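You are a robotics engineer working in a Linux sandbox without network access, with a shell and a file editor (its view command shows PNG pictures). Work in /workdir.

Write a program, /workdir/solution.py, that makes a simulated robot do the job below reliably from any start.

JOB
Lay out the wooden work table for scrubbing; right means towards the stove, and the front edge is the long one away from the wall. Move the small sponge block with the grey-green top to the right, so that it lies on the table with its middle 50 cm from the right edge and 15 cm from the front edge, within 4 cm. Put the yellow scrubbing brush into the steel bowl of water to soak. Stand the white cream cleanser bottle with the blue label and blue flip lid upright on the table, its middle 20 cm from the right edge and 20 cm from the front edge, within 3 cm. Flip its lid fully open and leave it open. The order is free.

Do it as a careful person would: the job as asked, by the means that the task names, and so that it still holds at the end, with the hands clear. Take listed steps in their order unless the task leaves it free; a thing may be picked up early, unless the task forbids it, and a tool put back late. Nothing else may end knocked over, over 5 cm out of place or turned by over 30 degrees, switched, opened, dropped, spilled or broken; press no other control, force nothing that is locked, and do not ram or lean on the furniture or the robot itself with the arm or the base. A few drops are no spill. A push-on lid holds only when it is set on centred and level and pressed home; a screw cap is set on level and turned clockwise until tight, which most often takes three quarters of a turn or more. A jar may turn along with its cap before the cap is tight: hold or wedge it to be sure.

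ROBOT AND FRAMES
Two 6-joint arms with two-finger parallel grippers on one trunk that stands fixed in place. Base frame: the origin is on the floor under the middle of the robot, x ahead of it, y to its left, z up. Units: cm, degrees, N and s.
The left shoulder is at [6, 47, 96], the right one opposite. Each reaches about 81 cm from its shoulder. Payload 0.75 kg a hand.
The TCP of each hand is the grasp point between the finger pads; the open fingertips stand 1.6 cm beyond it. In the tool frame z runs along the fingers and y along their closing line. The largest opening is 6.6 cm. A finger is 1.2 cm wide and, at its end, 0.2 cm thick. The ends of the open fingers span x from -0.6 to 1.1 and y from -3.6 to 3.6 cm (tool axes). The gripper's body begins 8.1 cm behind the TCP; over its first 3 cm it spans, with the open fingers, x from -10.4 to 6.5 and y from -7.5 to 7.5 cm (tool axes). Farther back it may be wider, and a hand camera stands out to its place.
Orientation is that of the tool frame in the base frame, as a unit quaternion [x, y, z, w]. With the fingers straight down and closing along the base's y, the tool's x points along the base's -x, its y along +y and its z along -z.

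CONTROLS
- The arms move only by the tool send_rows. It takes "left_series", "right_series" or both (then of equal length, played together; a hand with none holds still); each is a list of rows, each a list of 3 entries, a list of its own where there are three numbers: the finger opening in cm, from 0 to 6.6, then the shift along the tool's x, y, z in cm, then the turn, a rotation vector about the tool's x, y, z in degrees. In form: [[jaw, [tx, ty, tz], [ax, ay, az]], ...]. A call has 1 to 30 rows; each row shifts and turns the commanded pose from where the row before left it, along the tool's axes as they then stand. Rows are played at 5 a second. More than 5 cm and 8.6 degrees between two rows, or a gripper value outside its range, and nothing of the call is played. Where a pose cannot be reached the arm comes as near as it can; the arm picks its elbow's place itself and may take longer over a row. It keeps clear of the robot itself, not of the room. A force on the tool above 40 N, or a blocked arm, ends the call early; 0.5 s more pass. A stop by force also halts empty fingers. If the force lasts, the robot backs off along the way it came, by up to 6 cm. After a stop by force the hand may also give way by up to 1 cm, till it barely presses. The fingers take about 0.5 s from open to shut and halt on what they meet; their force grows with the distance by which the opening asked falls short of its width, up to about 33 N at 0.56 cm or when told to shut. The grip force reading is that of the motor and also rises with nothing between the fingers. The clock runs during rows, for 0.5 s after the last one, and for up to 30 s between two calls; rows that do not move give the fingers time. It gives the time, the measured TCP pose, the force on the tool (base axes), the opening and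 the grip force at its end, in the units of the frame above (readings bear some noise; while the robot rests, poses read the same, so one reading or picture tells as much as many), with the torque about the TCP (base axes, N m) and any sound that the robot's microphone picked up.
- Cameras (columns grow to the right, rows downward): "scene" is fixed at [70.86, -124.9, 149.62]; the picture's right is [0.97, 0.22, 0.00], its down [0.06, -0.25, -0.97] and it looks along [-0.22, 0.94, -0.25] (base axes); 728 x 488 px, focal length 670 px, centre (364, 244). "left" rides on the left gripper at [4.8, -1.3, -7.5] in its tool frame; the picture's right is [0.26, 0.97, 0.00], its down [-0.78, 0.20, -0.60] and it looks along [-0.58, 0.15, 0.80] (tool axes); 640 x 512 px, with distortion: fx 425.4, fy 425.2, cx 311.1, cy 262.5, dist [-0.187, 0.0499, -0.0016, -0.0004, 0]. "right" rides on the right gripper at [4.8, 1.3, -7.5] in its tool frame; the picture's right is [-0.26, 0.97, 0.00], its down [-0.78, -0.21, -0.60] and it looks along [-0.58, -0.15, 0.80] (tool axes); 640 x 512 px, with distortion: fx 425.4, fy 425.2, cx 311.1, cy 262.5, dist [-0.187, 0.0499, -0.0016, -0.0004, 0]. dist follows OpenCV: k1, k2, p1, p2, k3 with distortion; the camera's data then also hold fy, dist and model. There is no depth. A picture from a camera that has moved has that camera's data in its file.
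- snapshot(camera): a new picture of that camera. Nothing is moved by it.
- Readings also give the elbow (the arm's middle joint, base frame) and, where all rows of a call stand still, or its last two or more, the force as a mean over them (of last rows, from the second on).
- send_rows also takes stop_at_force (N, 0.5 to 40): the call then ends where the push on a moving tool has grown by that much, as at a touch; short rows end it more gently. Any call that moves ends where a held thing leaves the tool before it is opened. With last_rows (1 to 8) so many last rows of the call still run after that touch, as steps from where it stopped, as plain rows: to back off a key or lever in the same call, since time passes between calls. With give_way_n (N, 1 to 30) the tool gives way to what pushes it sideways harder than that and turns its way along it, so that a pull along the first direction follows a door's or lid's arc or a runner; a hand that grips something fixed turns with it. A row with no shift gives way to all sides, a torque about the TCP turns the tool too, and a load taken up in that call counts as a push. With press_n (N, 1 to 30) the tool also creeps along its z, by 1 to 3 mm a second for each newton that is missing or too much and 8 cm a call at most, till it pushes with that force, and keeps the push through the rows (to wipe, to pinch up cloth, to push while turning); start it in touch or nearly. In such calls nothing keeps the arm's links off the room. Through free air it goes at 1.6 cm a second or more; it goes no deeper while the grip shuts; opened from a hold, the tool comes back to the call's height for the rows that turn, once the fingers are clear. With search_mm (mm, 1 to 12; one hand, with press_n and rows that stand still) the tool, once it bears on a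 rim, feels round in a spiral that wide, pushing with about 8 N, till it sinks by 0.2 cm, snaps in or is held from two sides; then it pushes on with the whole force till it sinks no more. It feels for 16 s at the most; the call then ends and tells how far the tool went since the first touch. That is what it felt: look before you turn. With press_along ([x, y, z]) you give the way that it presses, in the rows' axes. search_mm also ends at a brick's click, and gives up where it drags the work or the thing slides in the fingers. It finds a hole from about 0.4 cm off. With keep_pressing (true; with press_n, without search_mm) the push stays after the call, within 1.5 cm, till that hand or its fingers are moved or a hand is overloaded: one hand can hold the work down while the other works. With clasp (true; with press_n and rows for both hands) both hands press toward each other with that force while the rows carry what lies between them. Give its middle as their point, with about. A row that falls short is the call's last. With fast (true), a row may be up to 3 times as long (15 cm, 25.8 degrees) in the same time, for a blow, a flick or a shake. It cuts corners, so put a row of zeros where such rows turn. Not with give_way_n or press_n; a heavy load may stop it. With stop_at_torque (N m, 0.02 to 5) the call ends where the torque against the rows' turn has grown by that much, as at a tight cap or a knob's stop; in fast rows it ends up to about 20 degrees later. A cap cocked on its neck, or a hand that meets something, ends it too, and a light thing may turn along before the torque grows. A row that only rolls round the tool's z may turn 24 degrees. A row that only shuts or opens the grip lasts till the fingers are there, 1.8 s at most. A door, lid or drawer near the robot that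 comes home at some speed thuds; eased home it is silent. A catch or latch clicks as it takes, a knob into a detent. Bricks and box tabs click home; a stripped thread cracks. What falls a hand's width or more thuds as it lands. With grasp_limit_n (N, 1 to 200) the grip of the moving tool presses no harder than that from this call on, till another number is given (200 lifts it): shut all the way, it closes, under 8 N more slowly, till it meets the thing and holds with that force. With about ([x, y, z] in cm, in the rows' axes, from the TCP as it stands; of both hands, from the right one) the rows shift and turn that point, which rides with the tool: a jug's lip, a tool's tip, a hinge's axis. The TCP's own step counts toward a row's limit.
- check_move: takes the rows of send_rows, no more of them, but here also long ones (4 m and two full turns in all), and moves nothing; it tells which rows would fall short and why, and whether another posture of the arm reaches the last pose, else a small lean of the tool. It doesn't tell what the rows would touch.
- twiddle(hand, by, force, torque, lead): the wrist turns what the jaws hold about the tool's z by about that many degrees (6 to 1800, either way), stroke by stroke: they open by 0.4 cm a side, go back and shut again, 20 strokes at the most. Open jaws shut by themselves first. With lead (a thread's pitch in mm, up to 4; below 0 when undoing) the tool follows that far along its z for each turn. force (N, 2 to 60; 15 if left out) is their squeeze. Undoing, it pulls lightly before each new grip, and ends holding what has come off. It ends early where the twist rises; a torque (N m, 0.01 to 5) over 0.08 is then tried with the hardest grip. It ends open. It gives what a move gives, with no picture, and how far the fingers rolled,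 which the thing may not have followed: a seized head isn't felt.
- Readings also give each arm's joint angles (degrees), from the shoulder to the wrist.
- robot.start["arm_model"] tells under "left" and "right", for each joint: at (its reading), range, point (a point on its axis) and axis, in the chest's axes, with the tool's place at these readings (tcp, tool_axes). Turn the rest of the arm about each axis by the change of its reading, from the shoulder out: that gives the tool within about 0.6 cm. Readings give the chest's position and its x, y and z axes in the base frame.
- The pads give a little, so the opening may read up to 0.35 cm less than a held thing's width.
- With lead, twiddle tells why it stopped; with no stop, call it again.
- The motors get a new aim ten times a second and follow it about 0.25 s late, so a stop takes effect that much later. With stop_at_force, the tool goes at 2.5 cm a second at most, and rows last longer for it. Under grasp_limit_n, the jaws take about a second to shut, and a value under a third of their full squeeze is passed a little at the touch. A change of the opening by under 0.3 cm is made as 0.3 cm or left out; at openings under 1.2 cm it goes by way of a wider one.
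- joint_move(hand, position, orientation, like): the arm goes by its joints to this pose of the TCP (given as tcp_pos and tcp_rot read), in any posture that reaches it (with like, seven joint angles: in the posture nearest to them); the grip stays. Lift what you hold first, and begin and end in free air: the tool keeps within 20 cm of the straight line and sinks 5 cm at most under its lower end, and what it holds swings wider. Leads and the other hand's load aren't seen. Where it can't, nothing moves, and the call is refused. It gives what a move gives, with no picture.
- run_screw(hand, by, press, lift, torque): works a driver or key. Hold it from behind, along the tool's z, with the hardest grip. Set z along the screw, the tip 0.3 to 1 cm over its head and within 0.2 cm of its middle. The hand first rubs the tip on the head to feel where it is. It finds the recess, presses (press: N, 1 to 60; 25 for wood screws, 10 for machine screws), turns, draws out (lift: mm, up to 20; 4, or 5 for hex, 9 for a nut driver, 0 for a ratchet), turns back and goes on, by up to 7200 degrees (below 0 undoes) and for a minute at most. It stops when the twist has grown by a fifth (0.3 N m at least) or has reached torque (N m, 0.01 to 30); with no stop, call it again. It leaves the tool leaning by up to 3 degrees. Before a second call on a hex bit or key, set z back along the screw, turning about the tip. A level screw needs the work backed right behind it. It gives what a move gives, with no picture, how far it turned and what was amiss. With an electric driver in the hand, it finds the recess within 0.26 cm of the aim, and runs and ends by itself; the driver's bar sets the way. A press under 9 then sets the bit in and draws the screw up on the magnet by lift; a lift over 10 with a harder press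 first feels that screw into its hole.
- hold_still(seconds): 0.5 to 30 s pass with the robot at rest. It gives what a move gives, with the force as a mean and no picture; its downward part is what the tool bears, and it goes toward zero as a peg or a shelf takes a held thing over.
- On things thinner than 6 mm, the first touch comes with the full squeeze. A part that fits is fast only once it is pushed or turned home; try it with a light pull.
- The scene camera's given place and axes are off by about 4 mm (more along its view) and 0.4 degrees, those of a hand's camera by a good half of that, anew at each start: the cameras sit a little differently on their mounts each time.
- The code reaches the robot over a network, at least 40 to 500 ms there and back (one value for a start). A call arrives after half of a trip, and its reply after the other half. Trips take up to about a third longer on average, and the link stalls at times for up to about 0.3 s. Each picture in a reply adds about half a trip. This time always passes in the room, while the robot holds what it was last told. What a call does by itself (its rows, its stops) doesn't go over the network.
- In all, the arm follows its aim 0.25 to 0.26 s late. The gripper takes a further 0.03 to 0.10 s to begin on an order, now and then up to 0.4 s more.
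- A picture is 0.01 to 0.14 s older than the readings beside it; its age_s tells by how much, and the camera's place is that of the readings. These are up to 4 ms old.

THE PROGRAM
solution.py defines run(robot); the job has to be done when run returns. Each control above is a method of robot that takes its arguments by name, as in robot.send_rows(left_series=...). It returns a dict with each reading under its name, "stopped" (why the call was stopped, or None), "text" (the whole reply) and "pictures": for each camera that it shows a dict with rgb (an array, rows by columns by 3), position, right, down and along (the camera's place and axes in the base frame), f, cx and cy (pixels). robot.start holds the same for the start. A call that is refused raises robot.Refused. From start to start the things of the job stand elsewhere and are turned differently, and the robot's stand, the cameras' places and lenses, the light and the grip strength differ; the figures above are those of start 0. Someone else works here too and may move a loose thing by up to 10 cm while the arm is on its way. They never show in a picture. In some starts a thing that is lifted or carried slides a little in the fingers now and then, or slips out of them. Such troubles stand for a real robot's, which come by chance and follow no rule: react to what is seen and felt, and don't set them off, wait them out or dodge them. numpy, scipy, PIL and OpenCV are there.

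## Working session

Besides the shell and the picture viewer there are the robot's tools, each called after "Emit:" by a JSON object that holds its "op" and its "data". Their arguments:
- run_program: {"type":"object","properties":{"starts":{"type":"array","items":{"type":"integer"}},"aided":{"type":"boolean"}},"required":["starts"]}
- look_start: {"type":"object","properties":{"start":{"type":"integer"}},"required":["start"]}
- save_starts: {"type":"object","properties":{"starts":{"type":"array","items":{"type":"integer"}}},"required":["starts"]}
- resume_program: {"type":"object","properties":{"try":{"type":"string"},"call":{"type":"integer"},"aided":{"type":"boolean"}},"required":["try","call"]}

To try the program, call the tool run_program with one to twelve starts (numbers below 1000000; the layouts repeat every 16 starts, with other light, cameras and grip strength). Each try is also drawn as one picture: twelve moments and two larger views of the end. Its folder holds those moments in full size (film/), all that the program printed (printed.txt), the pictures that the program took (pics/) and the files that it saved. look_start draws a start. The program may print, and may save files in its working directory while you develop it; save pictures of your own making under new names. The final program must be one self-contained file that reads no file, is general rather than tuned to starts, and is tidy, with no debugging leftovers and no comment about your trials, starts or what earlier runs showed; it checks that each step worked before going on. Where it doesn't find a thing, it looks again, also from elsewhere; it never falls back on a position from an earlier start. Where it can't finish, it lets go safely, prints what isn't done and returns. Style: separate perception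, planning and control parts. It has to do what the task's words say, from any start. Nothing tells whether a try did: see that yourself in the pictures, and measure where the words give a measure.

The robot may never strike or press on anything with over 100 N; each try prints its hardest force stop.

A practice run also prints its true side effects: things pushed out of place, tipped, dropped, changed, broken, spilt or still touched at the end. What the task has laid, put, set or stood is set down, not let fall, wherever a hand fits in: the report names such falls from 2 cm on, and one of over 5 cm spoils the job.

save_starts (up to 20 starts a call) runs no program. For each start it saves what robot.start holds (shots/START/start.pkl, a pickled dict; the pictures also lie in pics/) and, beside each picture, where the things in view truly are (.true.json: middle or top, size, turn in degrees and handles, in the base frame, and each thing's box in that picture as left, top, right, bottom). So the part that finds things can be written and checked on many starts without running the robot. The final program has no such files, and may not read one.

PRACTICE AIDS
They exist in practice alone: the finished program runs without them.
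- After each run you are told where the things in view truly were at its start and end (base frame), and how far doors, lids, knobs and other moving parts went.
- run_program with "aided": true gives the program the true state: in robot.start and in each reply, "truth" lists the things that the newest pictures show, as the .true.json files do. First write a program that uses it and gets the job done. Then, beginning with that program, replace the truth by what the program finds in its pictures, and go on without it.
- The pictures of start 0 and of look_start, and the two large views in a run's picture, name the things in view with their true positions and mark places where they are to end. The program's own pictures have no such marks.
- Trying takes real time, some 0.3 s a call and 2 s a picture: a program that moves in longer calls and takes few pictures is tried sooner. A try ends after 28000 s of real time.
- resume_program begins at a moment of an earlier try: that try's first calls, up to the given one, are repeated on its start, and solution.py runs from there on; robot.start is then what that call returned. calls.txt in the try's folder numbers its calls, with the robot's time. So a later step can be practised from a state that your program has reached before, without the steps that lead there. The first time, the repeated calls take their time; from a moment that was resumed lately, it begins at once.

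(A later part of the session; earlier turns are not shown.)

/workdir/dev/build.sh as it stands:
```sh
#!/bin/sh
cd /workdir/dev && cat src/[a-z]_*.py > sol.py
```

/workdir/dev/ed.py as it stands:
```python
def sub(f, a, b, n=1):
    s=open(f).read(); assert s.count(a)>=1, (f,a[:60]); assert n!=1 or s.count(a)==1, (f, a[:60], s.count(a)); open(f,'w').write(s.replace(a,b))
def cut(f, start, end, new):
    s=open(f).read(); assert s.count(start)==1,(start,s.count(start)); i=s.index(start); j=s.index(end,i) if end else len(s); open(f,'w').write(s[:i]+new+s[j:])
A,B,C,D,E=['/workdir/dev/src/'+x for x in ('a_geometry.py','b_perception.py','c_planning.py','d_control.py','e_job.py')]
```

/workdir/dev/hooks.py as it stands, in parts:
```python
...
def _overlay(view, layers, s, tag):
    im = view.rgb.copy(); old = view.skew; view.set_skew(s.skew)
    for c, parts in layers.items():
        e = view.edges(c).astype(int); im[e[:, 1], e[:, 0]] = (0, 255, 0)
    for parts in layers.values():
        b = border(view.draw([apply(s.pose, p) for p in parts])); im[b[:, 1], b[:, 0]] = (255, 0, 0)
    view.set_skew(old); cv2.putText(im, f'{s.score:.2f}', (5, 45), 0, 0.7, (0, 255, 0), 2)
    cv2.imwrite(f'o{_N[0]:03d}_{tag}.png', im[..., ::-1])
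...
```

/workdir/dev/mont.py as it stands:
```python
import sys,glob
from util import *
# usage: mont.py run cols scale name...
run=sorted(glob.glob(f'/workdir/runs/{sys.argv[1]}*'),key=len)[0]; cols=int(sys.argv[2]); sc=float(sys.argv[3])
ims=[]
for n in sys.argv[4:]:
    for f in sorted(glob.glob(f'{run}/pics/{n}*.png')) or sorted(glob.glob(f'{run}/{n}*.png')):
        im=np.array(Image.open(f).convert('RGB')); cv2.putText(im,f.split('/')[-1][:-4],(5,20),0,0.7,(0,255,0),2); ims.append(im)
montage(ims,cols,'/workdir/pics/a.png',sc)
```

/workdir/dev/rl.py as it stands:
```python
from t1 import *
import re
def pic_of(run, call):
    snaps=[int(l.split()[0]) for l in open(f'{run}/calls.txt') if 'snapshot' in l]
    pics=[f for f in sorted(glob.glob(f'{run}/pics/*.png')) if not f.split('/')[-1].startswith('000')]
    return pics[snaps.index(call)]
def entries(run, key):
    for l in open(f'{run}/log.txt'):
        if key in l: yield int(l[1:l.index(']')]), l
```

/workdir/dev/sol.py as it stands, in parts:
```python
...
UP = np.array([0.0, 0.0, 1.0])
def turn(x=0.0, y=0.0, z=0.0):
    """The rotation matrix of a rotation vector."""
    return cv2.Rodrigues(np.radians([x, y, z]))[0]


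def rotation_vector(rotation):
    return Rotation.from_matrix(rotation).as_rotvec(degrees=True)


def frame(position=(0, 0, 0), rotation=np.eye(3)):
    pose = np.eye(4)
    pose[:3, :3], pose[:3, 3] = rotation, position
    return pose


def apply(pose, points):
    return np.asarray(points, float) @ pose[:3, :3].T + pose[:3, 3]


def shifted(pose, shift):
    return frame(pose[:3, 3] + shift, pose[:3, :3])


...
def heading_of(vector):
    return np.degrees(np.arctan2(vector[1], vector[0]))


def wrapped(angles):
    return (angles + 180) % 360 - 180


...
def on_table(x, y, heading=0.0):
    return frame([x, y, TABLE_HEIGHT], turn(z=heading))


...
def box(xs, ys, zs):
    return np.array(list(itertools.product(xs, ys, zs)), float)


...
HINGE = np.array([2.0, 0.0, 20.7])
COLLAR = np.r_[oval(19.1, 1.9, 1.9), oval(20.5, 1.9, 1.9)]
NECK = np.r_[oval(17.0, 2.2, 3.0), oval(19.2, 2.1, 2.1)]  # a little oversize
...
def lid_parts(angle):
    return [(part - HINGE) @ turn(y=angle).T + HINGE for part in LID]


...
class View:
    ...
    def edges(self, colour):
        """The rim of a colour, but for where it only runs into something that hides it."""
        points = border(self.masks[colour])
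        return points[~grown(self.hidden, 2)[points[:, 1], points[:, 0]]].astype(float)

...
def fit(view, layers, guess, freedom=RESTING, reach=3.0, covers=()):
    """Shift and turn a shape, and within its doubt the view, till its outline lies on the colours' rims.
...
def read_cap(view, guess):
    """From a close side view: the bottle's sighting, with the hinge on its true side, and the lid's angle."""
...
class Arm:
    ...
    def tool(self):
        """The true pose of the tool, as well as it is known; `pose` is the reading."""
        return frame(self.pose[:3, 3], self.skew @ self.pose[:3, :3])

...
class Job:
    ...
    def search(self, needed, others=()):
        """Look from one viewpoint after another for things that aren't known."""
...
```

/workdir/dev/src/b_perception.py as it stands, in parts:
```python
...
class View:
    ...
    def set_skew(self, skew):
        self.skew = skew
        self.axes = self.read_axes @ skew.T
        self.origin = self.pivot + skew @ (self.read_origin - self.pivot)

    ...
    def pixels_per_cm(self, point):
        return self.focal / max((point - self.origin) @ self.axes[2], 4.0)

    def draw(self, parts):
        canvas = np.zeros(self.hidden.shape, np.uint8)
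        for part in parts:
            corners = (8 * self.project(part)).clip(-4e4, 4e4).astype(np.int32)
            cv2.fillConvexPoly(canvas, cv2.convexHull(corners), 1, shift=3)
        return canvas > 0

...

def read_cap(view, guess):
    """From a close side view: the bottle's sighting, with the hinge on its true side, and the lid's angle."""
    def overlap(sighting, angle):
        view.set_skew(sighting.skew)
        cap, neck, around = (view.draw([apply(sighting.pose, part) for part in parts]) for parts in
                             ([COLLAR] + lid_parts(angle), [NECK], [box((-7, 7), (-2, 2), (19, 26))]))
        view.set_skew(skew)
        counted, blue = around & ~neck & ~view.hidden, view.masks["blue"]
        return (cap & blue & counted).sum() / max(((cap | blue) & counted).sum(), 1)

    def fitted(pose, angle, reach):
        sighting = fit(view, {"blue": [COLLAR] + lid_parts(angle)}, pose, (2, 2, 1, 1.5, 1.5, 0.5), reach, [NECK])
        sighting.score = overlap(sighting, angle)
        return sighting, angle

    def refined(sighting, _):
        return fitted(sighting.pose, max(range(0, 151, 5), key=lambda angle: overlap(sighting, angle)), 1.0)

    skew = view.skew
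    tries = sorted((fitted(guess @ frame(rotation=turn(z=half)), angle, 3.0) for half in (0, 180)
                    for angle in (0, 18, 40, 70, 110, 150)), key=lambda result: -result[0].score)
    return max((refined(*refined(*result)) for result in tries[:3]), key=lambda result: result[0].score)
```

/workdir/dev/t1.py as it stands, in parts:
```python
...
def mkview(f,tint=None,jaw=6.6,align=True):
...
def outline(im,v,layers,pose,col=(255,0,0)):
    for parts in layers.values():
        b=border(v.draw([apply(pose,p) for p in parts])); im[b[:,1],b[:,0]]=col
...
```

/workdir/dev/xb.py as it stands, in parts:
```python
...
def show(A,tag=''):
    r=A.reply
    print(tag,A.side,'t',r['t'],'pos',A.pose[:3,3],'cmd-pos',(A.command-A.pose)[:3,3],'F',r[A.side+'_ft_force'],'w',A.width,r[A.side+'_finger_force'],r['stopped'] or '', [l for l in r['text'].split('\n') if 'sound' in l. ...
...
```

```bash
cd /workdir/dev; sed -n '/\[5[5-9]\]/,$p' ../runs/018_start7/log.txt | cut -c1-220 | head -150
```

```text
[55] confirm bowl 0.83 [57.2 30.5 89.2] h-0 t0 skew [-5.   0.2  0.4] true [57.4, 30.5, 95.0] -78.0 tilt 0
[55] brush_in True (0.0s)
[55] == brush_soaks True 
[55] == bottle_stands
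[55] == bottle_stands False None
[55] == stand_bottle
[55] route left to [ 30.  47. 116.] n47 gap 4.5 zmax 126 (0.0s)
[56] route right to [ 51.5 -13.1 114.6] n35 gap 4.5 zmax 116 (0.0s)
[58] confirm bottle 0.91 [51.  -0.4 89.2] h-2 t0 skew [ 1.7 -5.6 -1.8] true [51.5, -0.9, 100.3] -90.0 tilt 0 lid -0.0
[61]     right move [ 50.8  -6.9 102.8] err [-0.  -0.1 -0. ] q [34. 77. 87. 64.] w 6.58
[62] fit bottle 0.94 [50.7 -0.3 88.9] h-2 t0  skew [ 1.8 -5.5 -1.8] true [51.5, -0.9, 100.3] -90.0 tilt 0 lid -0.0
[63]     right move [ 50.4  -6.7 102.2] err [-0.1  0.  -0.3] q [33. 79. 87. 63.] w 6.58
[65]     right move [ 50.8  -0.2 101.2] err [ 0.1  0.1 -0.2] q [41. 67. 87. 58.] w 6.58
[66]     right close [ 50.8  -0.2 101.3]  q [41. 67. 87. 58.] w 4.47
[67]     right rest [ 50.7  -0.2 101.3]  q [41. 67. 86. 58.] w 4.47
[67] == carry_bottle
[67] pivot_before_sweep 0 (0.2s)
[68]     right rest [ 50.7  -0.2 101.3]  q [41. 67. 86. 58.] w 4.47
[73]     right rest [ 44.   -2.9 101.2]  q [41. 66. 78. 80.] w 4.47
[73] == flip_lid
[73] route left to [ 43.4   6.2 110.3] n28 gap 4.5 zmax 116 (0.0s)
[74] == lid_is_open
[75] read_cap bottle 0.68 [43.5 -2.  90.4] h-159 t5 115 skew [-4.7  1.8 -1.5] true [44.8, -3.3, 100.3] -68.0 tilt 1 lid -0.0
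[75] TROUBLE the cap is not in sight
[75] == recover
[76]     left move [ 42.6  15.1 111.3] err [-0.  -0.1 -0.7] q [  5. 103. -83.  63.] w 6.6
[78]     right open [ 44.2  -2.9 100.2]  q [42. 66. 79. 80.] w 6.58
[79]     right move [ 47.4 -11.2 101.7] err [ 0.1 -0.2 -0.7] q [39. 68. 75. 89.] w 6.58
[79] == bottle_stands
[79] route right to [ 38. -22. 130.] n63 gap 3.7 zmax 130 (0.0s)
[81] detect bottle 0.96 [45.3 -4.3 90.2] h21 t0  skew [-2.4 -2.9  3.7] true [45.0, -3.3, 100.3] -68.0 tilt 0 lid -0.0
[81] == bottle_stands False None
[81] == stand_bottle
[81] route left to [ 44.  30. 130.] n68 gap 4.5 zmax 130 (0.0s)
[83] detect bowl 0.85 [57.5 30.5 89.5] h-4 t0  skew [-5.1  0.3  0.3] true [57.4, 30.5, 95.0] -78.0 tilt 0
[83] detect sponge 0.98 [40.5 49.  90.2] h85 t0  skew [-4.1  1.3  0.4] true [41.0, 48.5, 91.4]  tilt 
[83] route left to [ 30.  47. 116.] n46 gap 4.5 zmax 130 (0.0s)
[84] route right to [ 47.5 -15.1 114.6] n31 gap 4.5 zmax 129 (0.0s)
[86] confirm bottle 0.96 [44.6 -3.1 89.2] h17 t0 skew [ 2.8 -5.2 -2. ] true [45.0, -3.3, 100.3] -68.0 tilt 0 lid -0.0
[89]     right move [ 45.5  -9.6 102.6] err [ 0.  -0.1 -0.2] q [29. 87. 84. 74.] w 6.58
[90] fit bottle 0.89 [44.3 -3.  89.1] h17 t0  skew [ 2.1 -5.4 -2. ] true [45.0, -3.3, 100.3] -68.0 tilt 0 lid -0.0
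[91]     right move [ 45.3  -9.5 102.6] err [ 0.1 -0.1 -0.2] q [28. 88. 85. 73.] w 6.58
[94]     right move [ 44.4  -3.1 101.6] err [ 0.1 -0.  -0. ] q [33. 82. 88. 67.] w 6.58
[95]     right close [ 44.3  -3.1 101.7]  q [33. 81. 87. 67.] w 4.72
[96]     right rest [ 44.3  -3.1 101.7]  q [33. 82. 87. 67.] w 4.72
[96] == carry_bottle
[96] == flip_lid
[96] route left to [ 43.8   6.  109.5] n29 gap 4.5 zmax 116 (0.0s)
[97] == lid_is_open
[98] read_cap bottle 0.97 [43.8 -3.7 89.1] h17 t1 0 skew [-0.4  0.5 -0.3] true [45.2, -3.3, 100.3] -69.0 tilt 1 lid -0.0
[98] == lid_is_open False 
[101]     left move [ 43.6   0.8 108.5] err [0.1 0.1 0.1] q [ 20.  88. -91.  46.] w 6.6
[101] == lid_is_open
[102] read_cap bottle 0.97 [44.1 -3.5 89.3] h8 t2 0 skew [-1.6  1.  -1.3] true [45.2, -3.2, 100.3] -69.0 tilt 1 lid -0.0
[102] == lid_is_open False 
[105]     left move [ 44.2  -3.6 107.8] err [ 0.1  0.1 -0. ] q [ 26.  79. -87.  41.] w 6.6
[107]     left push_up [ 46.1  -3.4 110.5]  q [ 28.  70. -78.  43.] w 6.6
[110]     left move [ 50.9  -3.  115.8] err [0.1 0.1 0.4] q [ 36.  46. -67.  51.] w 6.6
[111]     left move [ 50.    5.6 117.1] err [-0.1 -0.2 -0.5] q [ 23.  67. -73.  56.] w 6.6
[112]     left move [ 43.2   5.1 109.3] err [-0.1  0.1 -0.3] q [ 14.  94. -88.  48.] w 6.6
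[113]     right open [ 44.3  -3.1 101.6]  q [33. 81. 87. 67.] w 6.6
[114]     right close [ 44.3  -3.1 101.6]  q [33. 81. 87. 67.] w 4.7
[115]     right rest [ 44.3  -3.1 101.6]  q [33. 81. 87. 67.] w 4.7
[115] == lid_is_open
[116] read_cap bottle 0.93 [43.6 -3.7 89.2] h8 t1 150 skew [-1.9  1.7 -2.5] true [45.2, -3.3, 100.3] -70.0 tilt 0 lid 150.0
[116] == lid_is_open True 
[116] route left to [ 30.  47. 116.] n28 gap 4.5 zmax 116 (0.0s)
[117] == carry_bottle
[117] pivot_before_sweep 0 (0.4s)
[118]     right rest [ 44.3  -3.1 101.6]  q [33. 81. 86. 67.] w 4.67
[122]     right rest [ 42.2 -17.6 101.7]  q [ 33.  80.  69. 101.] w 4.67
[123]     right open [ 42.2 -17.6 101.6]  q [ 33.  80.  69. 101.] w 6.58
[124]     right move [ 46.7 -25.1 103.4] err [ 0.   0.  -0.7] q [ 37.  68.  67. 112.] w 6.58
[124] == bottle_stands
[124] route right to [ 27.8 -33.4 133.7] n57 gap 4.1 zmax 140 (0.0s)
[126] confirm bottle 0.79 [ 43.5 -18.4  89.8] h42 t0 skew [-1.8 -2.9  4.9] true [43.4, -17.7, 100.3] -47.0 tilt 0 lid 150.0
[126] find_corner [ 24.3 -38.4  90. ] h-0 t0 (0.0s)
[126] == bottle_stands False [ 1.8 -1.1 -0.2]
[126] == stand_bottle
[126] route right to [ 34.8 -11.6 114.6] n67 gap 4.5 zmax 134 (0.0s)
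[129] confirm bottle 0.77 [ 43.2 -17.1  90.9] h43 t1 skew [-3.8  5.9  1.6] true [43.4, -17.7, 100.3] -47.0 tilt 0 lid 150.0
[132]     right move [ 38.  -13.3 104.5] err [-0.1 -0.1 -0.1] q [ 32.  80. -76. 104.] w 6.58
[133] fit bottle 0.76 [ 43.5 -16.7  90.9] h43 t1  skew [-4.   6.3  1.5] true [43.4, -17.7, 100.3] -47.0 tilt 0 lid 150.0
[134]     right move [ 38.3 -12.8 104.1] err [ 0.1  0.1 -0.3] q [ 33.  79. -76. 103.] w 6.58
[136]     right move [ 43.5 -16.9 103.1] err [ 0.2 -0.1 -0.3] q [ 31.  85. -79.  96.] w 6.58
[137]     right close [ 43.5 -16.9 103.2]  q [ 31.  85. -79.  96.] w 4.55
[138]     right rest [ 43.5 -16.9 103.2]  q [ 31.  85. -79.  96.] w 4.55
[138] == carry_bottle
[138] pivot_before_sweep 0 (0.2s)
[139]     right rest [ 43.5 -16.9 103.2]  q [ 31.  85. -79.  96.] w 4.55
[143]     right rest [ 41.3 -15.5 104.9]  q [ 28.  84. -77.  97.] w 4.55
[144]     right open [ 41.2 -15.5 104.8]  q [ 28.  84. -76.  97.] w 6.6
[145]     right move [ 34.1 -10.2 106. ] err [-0.1  0.1 -0.7] q [ 32.  74. -74. 108.] w 6.6
[145] == bottle_stands
[145] route right to [ 27.8 -33.4 133.7] n80 gap 3.8 zmax 140 (0.0s)
[148] confirm bottle 0.91 [ 40.8 -16.1  89.9] h45 t0 skew [-1.9 -2.8  5.5] true [40.9, -15.4, 100.3] -45.0 tilt 0 lid 150.0
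[148] find_corner [ 23.9 -38.4  90. ] h-0 t0 (0.0s)
[148] == bottle_stands False [-3.3  2.4 -0.1]
[148] == stand_bottle
[148] route right to [ 31.7  -9.7 114.6] n67 gap 4.5 zmax 134 (0.0s)
[151] confirm bottle 0.73 [ 40.7 -14.8  91. ] h46 t0 skew [-4.3  5.9  1.7] true [40.9, -15.4, 100.3] -45.0 tilt 0 lid 150.0
[153]     right move [ 35.3 -11.2 104.2] err [-0.   0.  -0.4] q [ 32.  80. -76. 105.] w 6.6
[154] fit bottle 0.74 [ 40.9 -14.5  90.7] h46 t1  skew [-4.5  6.   1.7] true [40.9, -15.4, 100.3] -45.0 tilt 0 lid 150.0
[155]     right move [ 35.7 -10.8 104. ] err [ 0.2  0.1 -0.3] q [ 33.  79. -76. 104.] w 6.6
[157]     right move [ 40.8 -14.5 103.4] err [-0.  -0.   0.2] q [ 30.  85. -78.  97.] w 6.6
[158]     right close [ 40.8 -14.6 103.5]  q [ 30.  85. -78.  97.] w 4.6
[159]     right rest [ 40.8 -14.6 103.5]  q [ 30.  85. -78.  97.] w 4.6
[159] == carry_bottle
[159] pivot_before_sweep 0 (0.2s)
[160]     right rest [ 40.8 -14.6 103.5]  q [ 30.  85. -78.  97.] w 4.6
[165]     right rest [ 44.2 -16.6 103.5]  q [ 30.  85. -79.  93.] w 4.6
[166]     right open [ 44.2 -16.6 103.3]  q [ 30.  85. -79.  93.] w 6.6
[167]     right move [ 36.9 -11.6 104.4] err [-0.  -0.  -0.7] q [ 32.  78. -75. 103.] w 6.6
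[167] == bottle_stands
[167] route right to [ 27.8 -33.4 133.7] n80 gap 4.1 zmax 140 (0.0s)
[170] confirm bottle 0.73 [ 44.1 -17.7  90. ] h45 t0 skew [-1.8 -2.9  5.7] true [44.3, -17.2, 100.3] -46.0 tilt 0 lid 150.0
[170] find_corner [ 23.9 -38.   90. ] h-0 t0 (0.0s)
[170] == bottle_stands True [-0.   0.4 -0. ]
[170] == sponge_lies
[170] == sponge_lies False 
[170] == move_sponge
[170] best_pick left 1.00 at [40.6 49.  92.4] head -118 pitch 90 x [-0.1 -1.   0. ] -> at [36.9 12.7 92.2] head 85 pitch 90 x [-0.1 -1.  -0. ] (0.0s)
[170] route right to [ 30. -47. 116.] n46 gap 4.5 zmax 134 (0.0s)
[171] route left to [ 39.8  41.5 104.2] n29 gap 4.5 zmax 116 (0.0s)
[173] confirm sponge 0.99 [40.9 48.8 90.4] h84 t0 skew [-1.  -0.3  2.3] true [41.0, 48.5, 91.4]  tilt 
[176]     left move [40.9 48.7 96.6] err [ 0.  -0.2  0. ] q [  1. 107.   1.  72.] w 6.6
[177] fit sponge 0.99 [40.8 48.5 90.1] h84 t0  skew [-0.5 -0.9  2.4] true [41.0, 48.5, 91.4]  tilt 
[178]     left move [40.5 48.6 96.2] err [-0.3  0.1 -0.1] q [  1. 107.   0.  73.] w 6.6
[179]     left move [42.6 48.3 96.2] err [-0.2 -0.1 -0.4] q [ 21.  84.   4. 101.] w 6.6
[180]     left move [42.5 48.3 93.5] err [-0.2 -0.  -0.3] q [23. 87.  4. 97.] w 6.6
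[181]     left move [40.4 48.7 93.5] err [-0.2  0.2 -0.3] q [19. 93.  4. 94.] w 6.6
[182]     left move [38.6 48.8 92.3] err [-0.2 -0.  -0. ] q [  0. 117.   0.  64.] w 6.6
[183]     left close [38.5 48.8 92.3]  q [  0. 117.   0.  63.] w 4.6
[184]     left move [38.2 48.7 94.9] err [-0.3 -0.1 -0.3] q [ -2. 114.   0.  69.] w 4.58
[184] route left to [36.9 12.7 95. ] n58 gap 4.4 zmax 96 (0.1s)
[186]     left move [36.7 12.8 93.7] err [-0.1  0.  -0.5] q [23. 81. -0. 77.] w 4.58
[187]     left move [36.8 12.9 91.8] err [-0.1  0.1 -0. ] q [24. 84. -0. 73.] w 4.62
[188]     left rest [36.7 12.9 91.8]  q [24. 84. -0. 73.] w 4.62
[189]     left open [36.7 12.9 91.8]  q [24. 84. -0. 73.] w 6.6
[190]     left move [36.6 12.9 98.3] err [-0.1  0.1 -0.5] q [22. 75.  0. 85.] w 6.6
[190] == sponge_lies
[190] route left to [ 29.6  20.1 101.8] n37 gap 4.5 zmax 102 (0.0s)
[192] confirm sponge 0.98 [36.  13.3 89.5] h84 t0 skew [-4.3  2.7  2.9] true [36.3, 12.6, 91.4]  tilt 
[192] == sponge_lies True 
[192] == brush_soaks
[192] route left to [ 41.3  35.7 126. ] n46 gap 4.5 zmax 126 (0.0s)
[194] confirm bowl 0.82 [57.4 30.8 89.3] h-4 t0 skew [-5. -0.  1.] true [57.4, 30.5, 95.0] -78.0 tilt 0
[194] brush_in True (0.0s)
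[194] == brush_soaks True 
[194] == bottle_stands
```

```bash
cd /workdir/dev; python mont.py 018_start7 2 0.9 o075 o098; cp ../pics/a.png ../pics/b.png;  python mont.py 018_start9 2 0.9 o075 o097
```

```text
(no output)
```

View /workdir/pics/b.png

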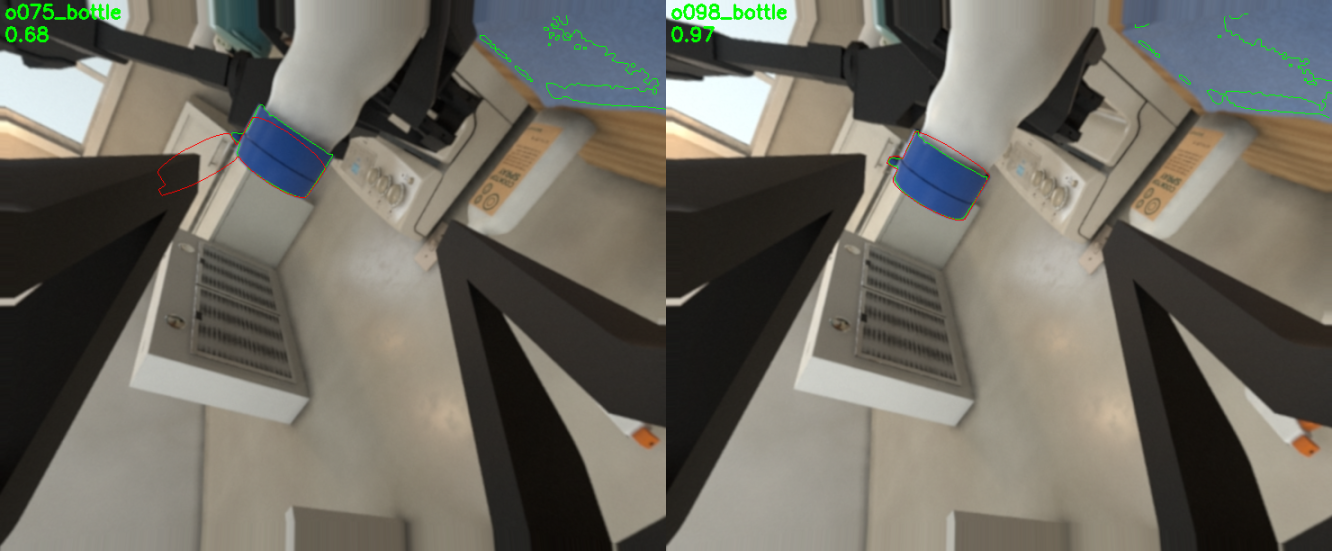

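```bash
cd /workdir/dev; cat > t12.py <<'EOF'
from rl import *
import sol
run='../runs/018_start7'
v=mkview(pic_of(run,75),np.array([0.26,-0.42,4.85]),align=False); v.doubt=2.5
print(v.tool[:3,3])
g=on_table(44,-2.9,22)
for half in (0,180):
  for angle in (0,18,40,70,110,150):
    s=fit(v,{"blue":[COLLAR]+lid_parts(angle)},g@frame(rotation=turn(z=half)),(2,2,1,1.5,1.5,0.5),3.0,[NECK])
    print(half,angle,f'{s.score:.2f}',apply(s.pose,[0,0,20]),rotation_vector(s.skew))
im=v.rgb.copy(); outline(im,v,{"blue":[COLLAR]+lid_parts(0)},g); e=v.edges('blue').astype(int); im[e[:,1],e[:,0]]=(0,255,0)
cv2.imwrite('../pics/a.png',im[...,::-1])
s,a=read_cap(v,g); print(s.score,a)
EOF
python t12.py; sed -n '136,146p' ../runs/018_start7/calls.txt | cut -c1-300
```

```text
[ 43.3   6.4 109.9]
0 0 0.12 [ 42.8  -3.1 108.9] [6.5 2.8 0.3]
0 18 0.21 [ 42.8  -3.4 109.7] [ 0.6  2.9 -0.4]
0 40 0.20 [ 42.9  -3.4 110.1] [-2.2  2.5  0.2]
0 70 0.25 [ 42.9  -3.4 110.1] [-2.2  2.5  0.2]
0 110 0.18 [ 42.9  -3.4 110.1] [-2.2  2.5  0.2]
0 150 0.17 [ 42.9  -3.4 110.1] [-2.2  2.5  0.2]
180 0 0.12 [ 42.8  -3.1 108.9] [6.5 2.8 0.3]
180 18 0.19 [ 43.   -3.4 109.5] [2.2 2.1 0.9]
180 40 0.16 [ 43.   -3.3 109.8] [-0.3  2.2  0.8]
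180 70 0.24 [ 42.9  -3.4 110. ] [-1.9  2.4  0.3]
180 110 0.46 [ 42.9  -3.5 110.2] [-3.1  2.5 -0.2]
180 150 0.30 [ 43.   -3.6 110.3] [-3.7  2.3  0.1]
0.6817070460102245 120
136 294.9 s send_rows
137 296.6 s send_rows
138 297.6 s send_rows
139 298.7 s send_rows
140 301.0 s send_rows
141 302.3 s send_rows
142 304.3 s send_rows
143 305.1 s send_rows
144 306.5 s send_rows
145 308.2 s send_rows
146 314.9 s send_rows
```

View /workdir/pics/a.png

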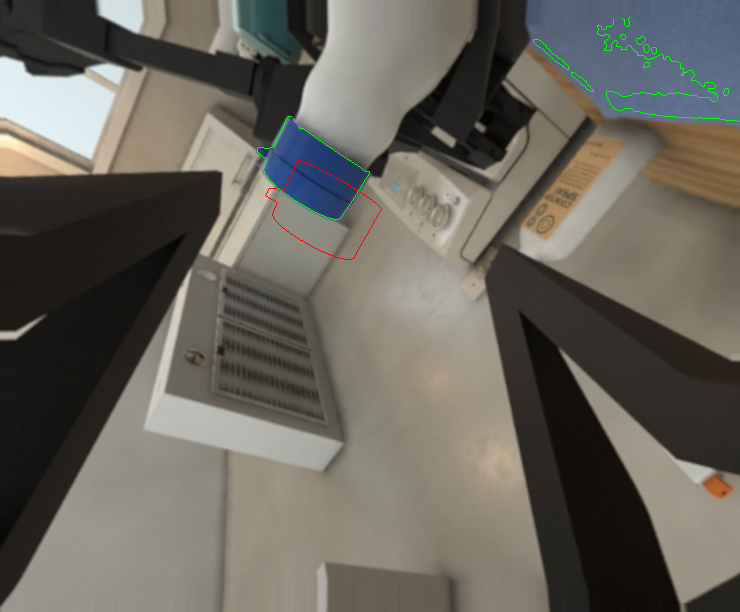

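```bash
cd /workdir/dev; cp -r src old/src_018; cat > e1.py <<'EOF'
from ed import *
cut(B,'def read_cap(view, guess):',None,'''def read_cap(view, guess):
    """From a close side view: the bottle's sighting, with the hinge on its true side, and the lid's angle."""
    def drawn(pose, angle):
        """The cap, and the area round it in which it could show."""
        cap, neck, around = (view.draw([apply(pose, part) for part in parts]) for parts in
                             ([COLLAR] + lid_parts(angle), [NECK], [box((-7, 7), (-2, 2), (19, 26))]))
        return cap, around & ~neck & ~view.hidden

    def centred(pose, angle):
        cap = drawn(pose, angle)[0] & ~view.hidden
        blue = view.masks["blue"] & view.draw([apply(pose, box((-7, 7), (-2, 2), (16, 27)))])
        if not (cap.any() and blue.any()):
            return pose
        offset = (np.argwhere(blue).mean(0) - np.argwhere(cap).mean(0))[::-1]
        return shifted(pose, offset @ view.axes[:2] / view.pixels_per_cm(apply(pose, HINGE)))

    def overlap(sighting, angle):
        view.set_skew(sighting.skew)
        (cap, counted), blue = drawn(sighting.pose, angle), view.masks["blue"]
        view.set_skew(skew)
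        return (cap & blue & counted).sum() / max(((cap | blue) & counted).sum(), 1)

    def fitted(pose, angle, reach):
        sighting = fit(view, {"blue": [COLLAR] + lid_parts(angle)}, pose, (2, 2, 1, 1.5, 1.5, 0.5), reach, [NECK])
        sighting.score = overlap(sighting, angle)
        return sighting, angle

    def refined(sighting, _):
        return fitted(sighting.pose, max(range(0, 151, 5), key=lambda angle: overlap(sighting, angle)), 1.0)

    skew = view.skew
    tries = sorted((fitted(centred(guess @ frame(rotation=turn(z=half)), angle), angle, 2.0) for half in (0, 180)
                    for angle in (0, 18, 40, 70, 110, 150)), key=lambda result: -result[0].score)
    return max((refined(*refined(*result)) for result in tries[:3]), key=lambda result: result[0].score)


''')
EOF
python e1.py; ./build.sh; cat > t13.py <<'EOF'
from rl import *
rng=np.random.default_rng(0)
bad=0;n=0
for run in sorted(glob.glob('../runs/018_start*'))[int(sys.argv[1])::2]+['../runs/011_start0','../runs/015_start3'][int(sys.argv[1])::2]:
    for call,l in list(entries(run,'read_cap')):
        m=re.search(r'true \[(.*?)\] (\S+) tilt (\S+) lid (\S+)',l); c=eval(m[1]); yaw=float(m[2])+90
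        if '011' in run and call in (180,184,198): continue
        v=mkview(pic_of(run,call),np.array([0.26,-0.42,4.85]),align=False); v.doubt=2.5; out=''; t=time.time()
        for k in range(2):
            g=shifted(on_table(c[0]+rng.normal(-0.8,1),c[1]+rng.normal(0,1),yaw+rng.normal(0,4)+180*(k==1)),rng.normal(0,0.7)*UP)
            s,a=read_cap(v,g); out+=f'| {s.score:.2f} {a:3d} h{wrapped(heading_of(s.pose[:,0])-yaw):4.0f} {apply(s.pose,[0,0,20])-[c[0],c[1],110]}'
        print(run[-8:],call,m[4],out,f'{(time.time()-t)/2:.1f}s',flush=True)
EOF
(python t13.py 0 > o0.txt &) ; python t13.py 1 > o1.txt; sleep 10; cat o0.txt o1.txt
```

```text
8_start0 56 -0.0 | 0.97   0 h   3 [-1.6 -0.5 -0.6]| 0.97   0 h   5 [-1.5 -0.5 -0.5] 2.5s
8_start0 60 -0.0 | 0.97   0 h  -2 [-1.3 -0.6 -0.4]| 0.97   0 h  -5 [-1.2 -0.7 -0.4] 2.5s
8_start0 75 150.0 | 0.90 150 h   1 [-0.6 -0.8 -0.8]| 0.91 150 h  -3 [-0.9 -0.7 -0.7] 3.1s
_start10 92 -0.0 | 0.97   0 h  -3 [1.  0.3 1.5]| 0.97   0 h  -4 [1.  0.3 1.5] 2.6s
_start10 96 -0.0 | 0.97   0 h   1 [0.9 0.4 1.4]| 0.97   0 h   3 [0.8 0.4 1.4] 2.7s
_start10 110 150.0 | 0.88 150 h   5 [1.8 0.3 1.2]| 0.88 150 h   5 [1.9 0.3 1.1] 3.0s
_start13 76 -0.0 | 0.97   0 h   1 [-0.6 -0.6 -0.4]| 0.97   0 h  -5 [-0.6 -0.7 -0.4] 2.3s
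_start13 79 -0.0 | 0.96   0 h  -5 [-0.6 -0.9 -0.1]| 0.96   0 h   7 [-0.5 -0.8 -0.2] 2.4s
_start13 95 150.0 | 0.88 150 h   6 [ 0.  -0.7 -1. ]| 0.88 150 h  -0 [ 0.  -0.9 -0.6] 2.7s
_start19 85 -0.0 | 0.98   0 h   7 [-0.7 -0.5 -0.5]| 0.97   0 h   0 [-0.7 -0.4 -0.5] 2.2s
_start19 89 -0.0 | 0.97   0 h  -2 [-0.5 -0.6 -0.3]| 0.97   0 h   2 [-0.5 -0.6 -0.3] 2.3s
_start19 105 150.0 | 0.93 150 h  -1 [-0.4 -0.4 -0.5]| 0.93 150 h   1 [-0.1 -0.4 -0.5] 2.4s
8_start4 74 -0.0 | 0.97   0 h  -5 [-0.4  0.  -0.5]| 0.98   0 h  -1 [-0.4 -0.  -0.5] 2.4s
8_start4 77 -0.0 | 0.98   0 h  -3 [-0.4  0.1 -0.4]| 0.97   0 h  -2 [-0.4  0.1 -0.4] 2.4s
8_start4 92 150.0 | 0.92 150 h   2 [ 0.3  0.  -0.6]| 0.92 150 h   3 [ 0.3  0.1 -0.6] 2.6s
8_start8 88 -0.0 | 0.98   0 h   0 [-0.2 -0.  -1. ]| 0.97   0 h  -6 [-0.2  0.1 -1. ] 2.2s
8_start8 92 -0.0 | 0.97   0 h  -4 [-0.1  0.1 -0.7]| 0.97   0 h   0 [-0.1  0.1 -0.7] 2.4s
8_start8 107 150.0 | 0.92 150 h -10 [-0.2  0.6 -1.1]| 0.93 150 h   1 [ 0.2  0.2 -0.9] 2.5s
1_start0 48 -0.0 | 0.97   0 h  -8 [-1.8 -0.4 -0.3]| 0.97   0 h  -1 [-1.8 -0.3 -0.5] 2.8s
1_start0 50 -0.0 | 0.97   0 h  -0 [-1.5 -0.4 -0.3]| 0.98   0 h  -5 [-1.5 -0.5 -0.2] 2.4s
1_start0 60 150.0 | 0.92 150 h  -3 [-0.8 -0.6 -0.6]| 0.91 145 h  -0 [-0.5 -0.6 -0.7] 2.7s
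8_start1 103 -0.0 | 0.99   0 h   3 [0.2 0.2 0.2]| 0.99   0 h   5 [0.2 0.2 0.2] 2.0s
8_start1 106 -0.0 | 0.92   0 h 177 [0.7 0.1 0.6]| 0.92   0 h 175 [0.7 0.1 0.6] 3.0s
8_start1 123 -0.0 | 0.97   0 h   2 [ 0.1 -0.5  0.6]| 0.97   0 h  -3 [ 0.  -0.6  0.6] 2.5s
8_start1 127 -0.0 | 0.97   0 h  -3 [ 0.4 -0.4  0.6]| 0.97   0 h  -4 [ 0.3 -0.4  0.6] 3.5s
8_start1 143 150.0 | 0.91 150 h   0 [ 0.9 -0.4  0.3]| 0.88 150 h   3 [ 0.8 -0.5  0.3] 3.0s
_start11 59 -0.0 | 0.97   0 h   5 [-0.9  0.7 -0.2]| 0.97   0 h   6 [-1.   0.7 -0.2] 2.2s
_start11 63 -0.0 | 0.97   0 h   1 [-0.7  0.3 -0.1]| 0.97   0 h  -5 [-0.8  0.4 -0.2] 2.4s
_start11 77 150.0 | 0.93 150 h  -5 [-0.6  0.8 -0.2]| 0.89 150 h   6 [ 0.2  0.6 -0.3] 2.7s
_start15 82 -0.0 | 0.97   0 h   6 [0.8 0.9 0.8]| 0.97   0 h   0 [0.8 0.7 0.9] 2.5s
_start15 86 -0.0 | 0.97   0 h   7 [0.6 0.8 0.8]| 0.98   0 h   0 [0.6 0.7 0.9] 2.3s
_start15 102 150.0 | 0.92 150 h  -2 [1.1 0.9 0.9]| 0.91 150 h   2 [1.3 0.8 0.9] 2.5s
8_start2 57 -0.0 | 0.98   0 h  -1 [-2.6 -0.7 -2.3]| 0.97   0 h   1 [-2.6 -0.7 -2.3] 2.3s
8_start2 59 -0.0 | 0.97   0 h  -5 [-2.6 -1.3 -1.7]| 0.97   0 h  -1 [-2.6 -1.4 -1.7] 2.7s
8_start2 73 150.0 | 0.92 150 h  -3 [-2.3 -1.1 -2. ]| 0.91 150 h  -3 [-2.3 -1.1 -2. ] 2.5s
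8_start7 75 -0.0 | 0.97   0 h   3 [-1.8 -0.5 -1. ]| 0.97   0 h   3 [-1.8 -0.5 -1. ] 2.7s
8_start7 98 -0.0 | 0.97   0 h   0 [-1.6 -0.6 -1. ]| 0.97   0 h  -6 [-1.5 -0.8 -0.9] 2.3s
8_start7 102 -0.0 | 0.97   0 h  -4 [-1.2 -0.9 -0.7]| 0.98   0 h  -0 [-1.2 -1.  -0.7] 2.6s
8_start7 116 150.0 | 0.93 150 h  -9 [-1.7 -0.6 -0.9]| 0.92 150 h   1 [-0.8 -0.8 -1. ] 2.7s
8_start9 75 -0.0 | 0.97   0 h  -8 [-0.6 -0.3 -0.5]| 0.97   0 h  -1 [-0.4 -0.3 -0.6] 2.8s
8_start9 97 -0.0 | 0.97   0 h  -0 [-0.4 -0.4 -0.5]| 0.97   0 h  -5 [-0.5 -0.3 -0.6] 2.5s
8_start9 100 -0.0 | 0.97   0 h  -2 [-0.6 -0.5 -0.4]| 0.97   0 h   0 [-0.5 -0.5 -0.4] 2.5s
8_start9 115 150.0 | 0.91 150 h   4 [ 0.1 -0.1 -0.5]| 0.92 150 h   2 [-0.1 -0.1 -0.5] 2.5s
5_start3 84 -0.0 | 0.97   0 h  -8 [-1.2 -0.1 -0.5]| 0.98   0 h   2 [-1.2 -0.1 -0.4] 2.3s
5_start3 86 -0.0 | 0.98   0 h  -2 [-0.9 -0.2 -0.2]| 0.97   0 h  -8 [-0.9 -0.2 -0.3] 2.3s
5_start3 96 149.9 | 0.93 150 h  -2 [ 0.3  0.7 -0.5]| 0.94 150 h  -2 [ 0.4  0.7 -0.5] 2.3s
```

```bash
cd /workdir/dev; sed -n '/\[101\]/,/\[145\]/p' ../runs/018_start1/log.txt | cut -c1-200; python mont.py 018_start1 2 0.9 o103 o106 o123 o127
```

```text
[101]     right rest [ 44.7  -3.1 105.5]  q [38. 68. 87. 80.] w 4.48
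[101] == flip_lid
[101] route left to [ 44.2   6.  110.3] n29 gap 4.5 zmax 116 (0.0s)
[102] == lid_is_open
[103] read_cap bottle 0.95 [43.3 -5.8 92.8] h-158 t1 120 skew [-0.5 -0.9 -0.1] true [42.6, -1.6, 100.4] -65.0 tilt 3 lid -0.0
[103] == lid_is_open False 
[105]     left move [ 43.1  -1.5 111.8] err [ 0.1 -0.1 -0.3] q [ 21.  80. -83.  45.] w 6.58
[105] == lid_is_open
[106] read_cap bottle 0.92 [44.  -4.9 90.9] h-158 t10 0 skew [ 6.   0.5 -0.1] true [42.6, -1.6, 100.4] -65.0 tilt 3 lid -0.0
[106] == lid_is_open False 
[110]     left move [ 43.1  -1.1 109. ] err [ 0.1  0.1 -0.1] q [  22.   88. -101.   46.] w 6.58
[114]     left push_up [ 41.3  -1.4 112.2]  q [ 18.  87. -93.  44.] w 6.58
[117]     left move [ 36.5  -1.7 116.7] err [ 0.3  0.1 -0.1] q [ 10.  91. -94.  39.] w 6.58
[118]     left move [ 35.6   7.1 118.3] err [-0.1  0.1 -0.2] q [ -2. 103. -90.  48.] w 6.58
[119]     left move [ 42.3   7.7 110.5] err [ 0.1  0.1 -0.4] q [ 12. 101. -98.  56.] w 6.58
[120]     right open [ 44.8  -3.  105.3]  q [38. 68. 86. 80.] w 6.58
[121]     right close [ 44.8  -3.  105.3]  q [38. 67. 86. 80.] w 4.44
[122]     right rest [ 44.8  -3.  105.3]  q [38. 67. 86. 80.] w 4.44
[122] == lid_is_open
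[123] read_cap bottle 0.97 [43.5 -2.  90.1] h22 t2 0 skew [ 4.2  1.9 -1. ] true [42.8, -1.8, 100.3] -66.0 tilt 1 lid -0.0
[123] == lid_is_open False 
[126]     left move [ 42.8   2.5 109.2] err [ 0.2  0.1 -0.3] q [ 17.  94. -99.  48.] w 6.58
[126] == lid_is_open
[127] read_cap bottle 0.97 [43.1 -1.5 90.4] h22 t2 0 skew [ 2.5  1.9 -1.8] true [42.8, -1.8, 100.3] -66.0 tilt 1 lid -0.0
[127] == lid_is_open False 
[132]     left move [ 43.2  -2.  108.7] err [-0.1  0.  -0.1] q [ 23.  86. -96.  42.] w 6.58
[134]     left push_up [ 45.7  -1.8 111.7]  q [ 25.  76. -87.  44.] w 6.58
[137]     left move [ 50.   -1.4 116.4] err [-0.1 -0.  -0. ] q [ 31.  57. -76.  50.] w 6.58
[138]     left move [ 49.    7.3 118.7] err [-0.2  0.   0.4] q [ 19.  72. -79.  57.] w 6.58
[139]     left move [ 42.5   7.  110.8] err [-0.   0.3  0.1] q [ 11.  99. -94.  51.] w 6.58
[140]     right open [ 44.8  -3.  105.3]  q [38. 67. 86. 80.] w 6.61
[141]     right close [ 44.8  -3.  105.2]  q [38. 67. 86. 80.] w 4.44
[142]     right rest [ 44.8  -3.  105.2]  q [38. 68. 86. 80.] w 4.44
[142] == lid_is_open
[143] read_cap bottle 0.91 [44.  -2.6 90.1] h22 t2 150 skew [3.  3.1 2.5] true [42.8, -1.8, 100.3] -67.0 tilt 1 lid 150.0
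[143] == lid_is_open True 
[143] route left to [ 30.  47. 116.] n29 gap 4.5 zmax 116 (0.0s)
[144] == carry_bottle
[144] pivot_before_sweep 0 (0.2s)
[145]     right rest [ 44.8  -3.  105.2]  q [38. 67. 86. 80.] w 4.44
```

View /workdir/pics/a.png

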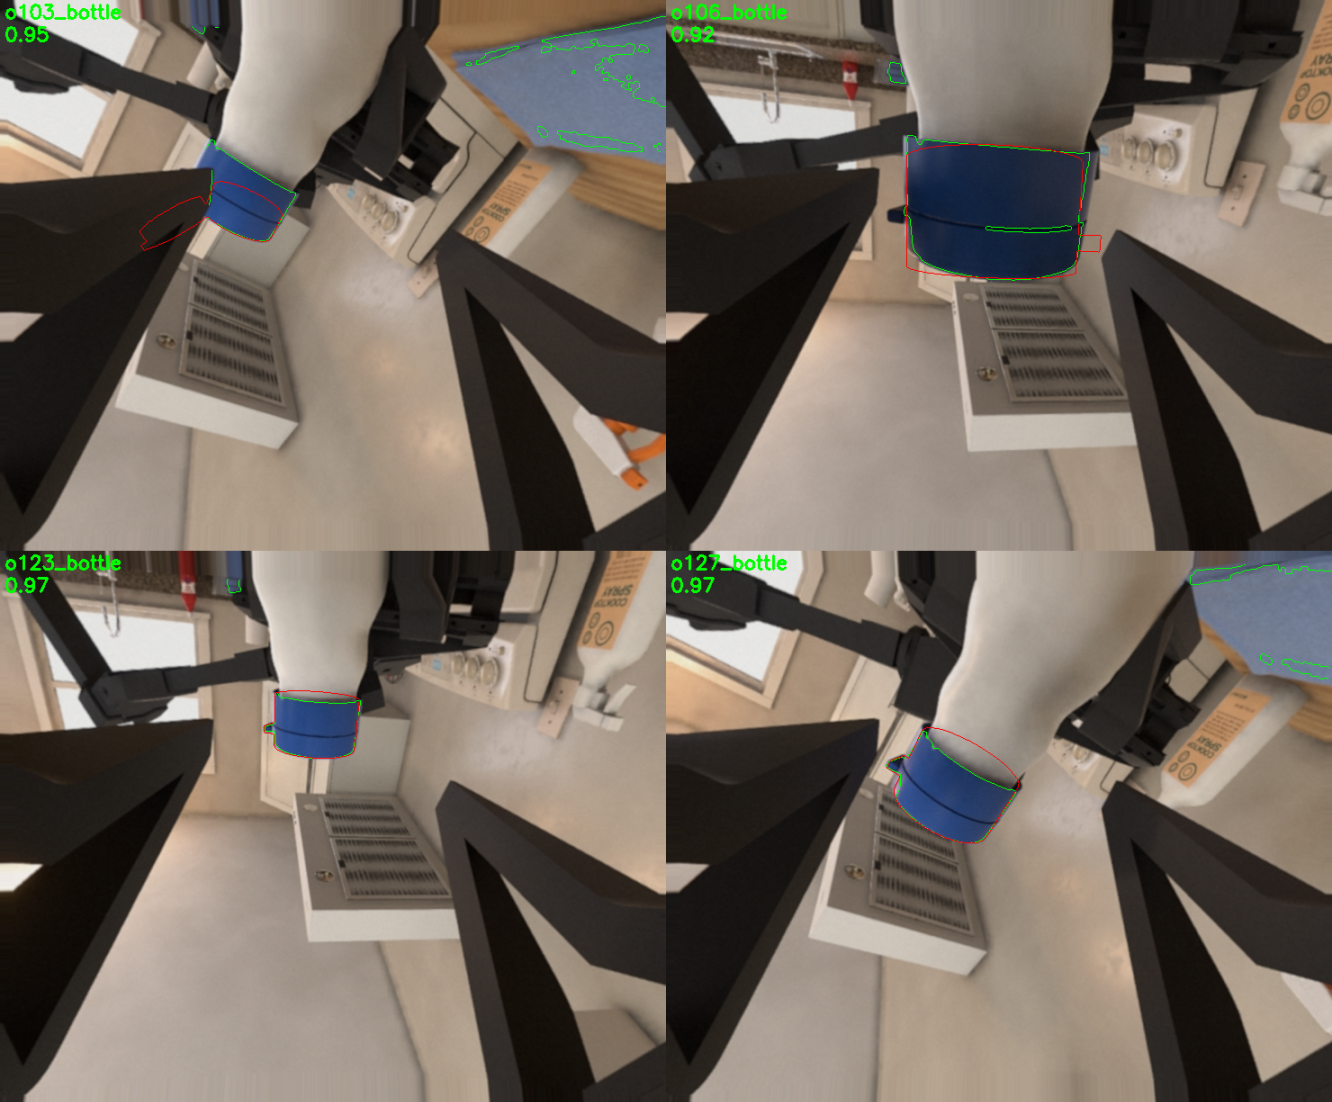

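```bash
cd /workdir/dev; cat tplan.py; python - <<'EOF'
from rl import *
run='../runs/018_start1'
v=mkview(pic_of(run,106),np.array([0.26,-0.42,4.85]),align=False)
rgb=cv2.GaussianBlur(v.rgb,(0,0),0.9)
for x in range(240,275,3): print(x,[tuple(int(c) for c in rgb[y,x]) for y in (232,238,244)])
print('finger',[tuple(int(c) for c in rgb[y,x]) for y,x in ((240,200),(260,150),(330,100),(300,520),(100,150),(60,560))])
EOF
```

```text
from sol import *
import time,sys
np.set_printoptions(precision=1, suppress=True, linewidth=200)
L="0 (33,-8,-24;54,-2;68,26) 1 (32,-23,17;50,1;60,29) 2 (31,-13,72;47,0;59,22) 3 (49,-20,-113;51,-6;70,20) 4 (40,-14,41;52,-7;66,24) 5 (47,-24,141;50,-2;53,24) 6 (33,-11,-79;52,2;70,21) 7 (39,-22,-155;52,-1;57,30) 8 (37,-15,-116;49,0;57,20) 9 (31,-24,5;47,-1;62,28) 10 (35,-14,-120;56,-4;68,19) 11 (34,-4,-169;49,0;52,19) 12 (54,-16,179;56,-5;61,16) 13 (39,-15,36;54,0;65,23) 14 (36,-3,-27;54,-1;53,22) 15 (50,-20,59;52,-3;66,21)"
import re
from util import load
def g(T): return f"at {T[:3,3]} h{heading_of(T[:,2]):.0f} p{np.degrees(np.arcsin(-T[2,2])):.0f} camup {T[2,0]:.1f}"
lay={}
for s,body in re.findall(r'(\d+) \(([^)]*)\)',L):
    br,bo,bw=[[float(x) for x in p.split(',')] for p in body.split(';')]
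    d,t=load(int(s)); sp=t['white scrub sponge']['centre'] if 'white scrub sponge' in t else [41,48.5]
    lay[int(s)]=(on_table(*br),on_table(*bo),on_table(*bw),on_table(*sp[:2],85),on_table(sp[0]-17,sp[1]-86))
if __name__=='__main__':
  for s,(brush,bottle,bowl,sponge,corner) in lay.items():
    t0=time.time()
    room=Room([apply(bottle,BOTTLE.solid),apply(bowl,BOWL.solid),apply(sponge,SPONGE.solid)])
    grips = grips_on(BRUSH, np.eye(4), [(-1, 0, 7), (-3.6, 0, 6.9), (1.6, 0, 7)], (90, 75, 60, 50, 42), (0, -12, 12, -24, 24))
    goals = [(1.0, frame(bowl[:3,3] + SOAKING_HEIGHT * UP, turn(z=h))) for h in range(0, 360, 12)]
    options = placings("left", grips, goals, OVER_RIM, room); t1=time.time()
    w,grip,goal=best_pick('left',brush,options,room)
    out=f'{s} corner {corner[:2,3]} grips {len(grips)} opts {len(options)} best {max(o[0] for o in options):.2f} direct {w:.2f}'
    spots=handover_spots(corner,np.eye(4),options,room)
    if w<0.55*best_of(spots)[0]:
        w,gr,spot=best_pick('right',brush,placings('right',grips,spots,2.8,room),room)
        out+=f' | right {w:.2f}'
        if gr is not None:
            out+=f' {g(brush@gr)} -> {g(spot@gr)}'; brush=spot
            w,grip,goal=best_pick('left',brush,options,room)
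    print(out,f'({t1-t0:.0f}s {time.time()-t1:.0f}s)')
    if grip is not None: print(f'     left {w:.2f} {g(brush@grip)} -> {g(goal@grip)} clear {room.clearance([goal@grip],HAND_POINTS):.1f} comf {comfort("left",goal@grip):.2f} {comfort("left",shifted(goal@grip,10*UP)):.2f} pickcomf {comfort("left",brush@grip):.2f}')
240 [(163, 140, 117), (163, 139, 116), (164, 140, 117)]
243 [(164, 140, 118), (158, 136, 117), (161, 137, 117)]
246 [(143, 123, 105), (65, 60, 62), (98, 85, 78)]
249 [(93, 79, 68), (17, 23, 39), (32, 31, 40)]
252 [(67, 56, 50), (17, 23, 39), (25, 27, 38)]
255 [(54, 46, 43), (17, 23, 39), (22, 25, 36)]
258 [(50, 43, 42), (17, 23, 38), (20, 23, 34)]
261 [(45, 40, 41), (14, 19, 34), (18, 21, 33)]
264 [(39, 40, 49), (24, 26, 40), (44, 45, 55)]
267 [(25, 30, 44), (49, 49, 60), (77, 73, 81)]
270 [(22, 28, 46), (38, 40, 53), (52, 50, 60)]
273 [(23, 31, 52), (20, 27, 46), (30, 34, 51)]
finger [(33, 30, 27), (29, 24, 23), (14, 9, 7), (56, 52, 52), (99, 87, 76), (37, 34, 30)]
```

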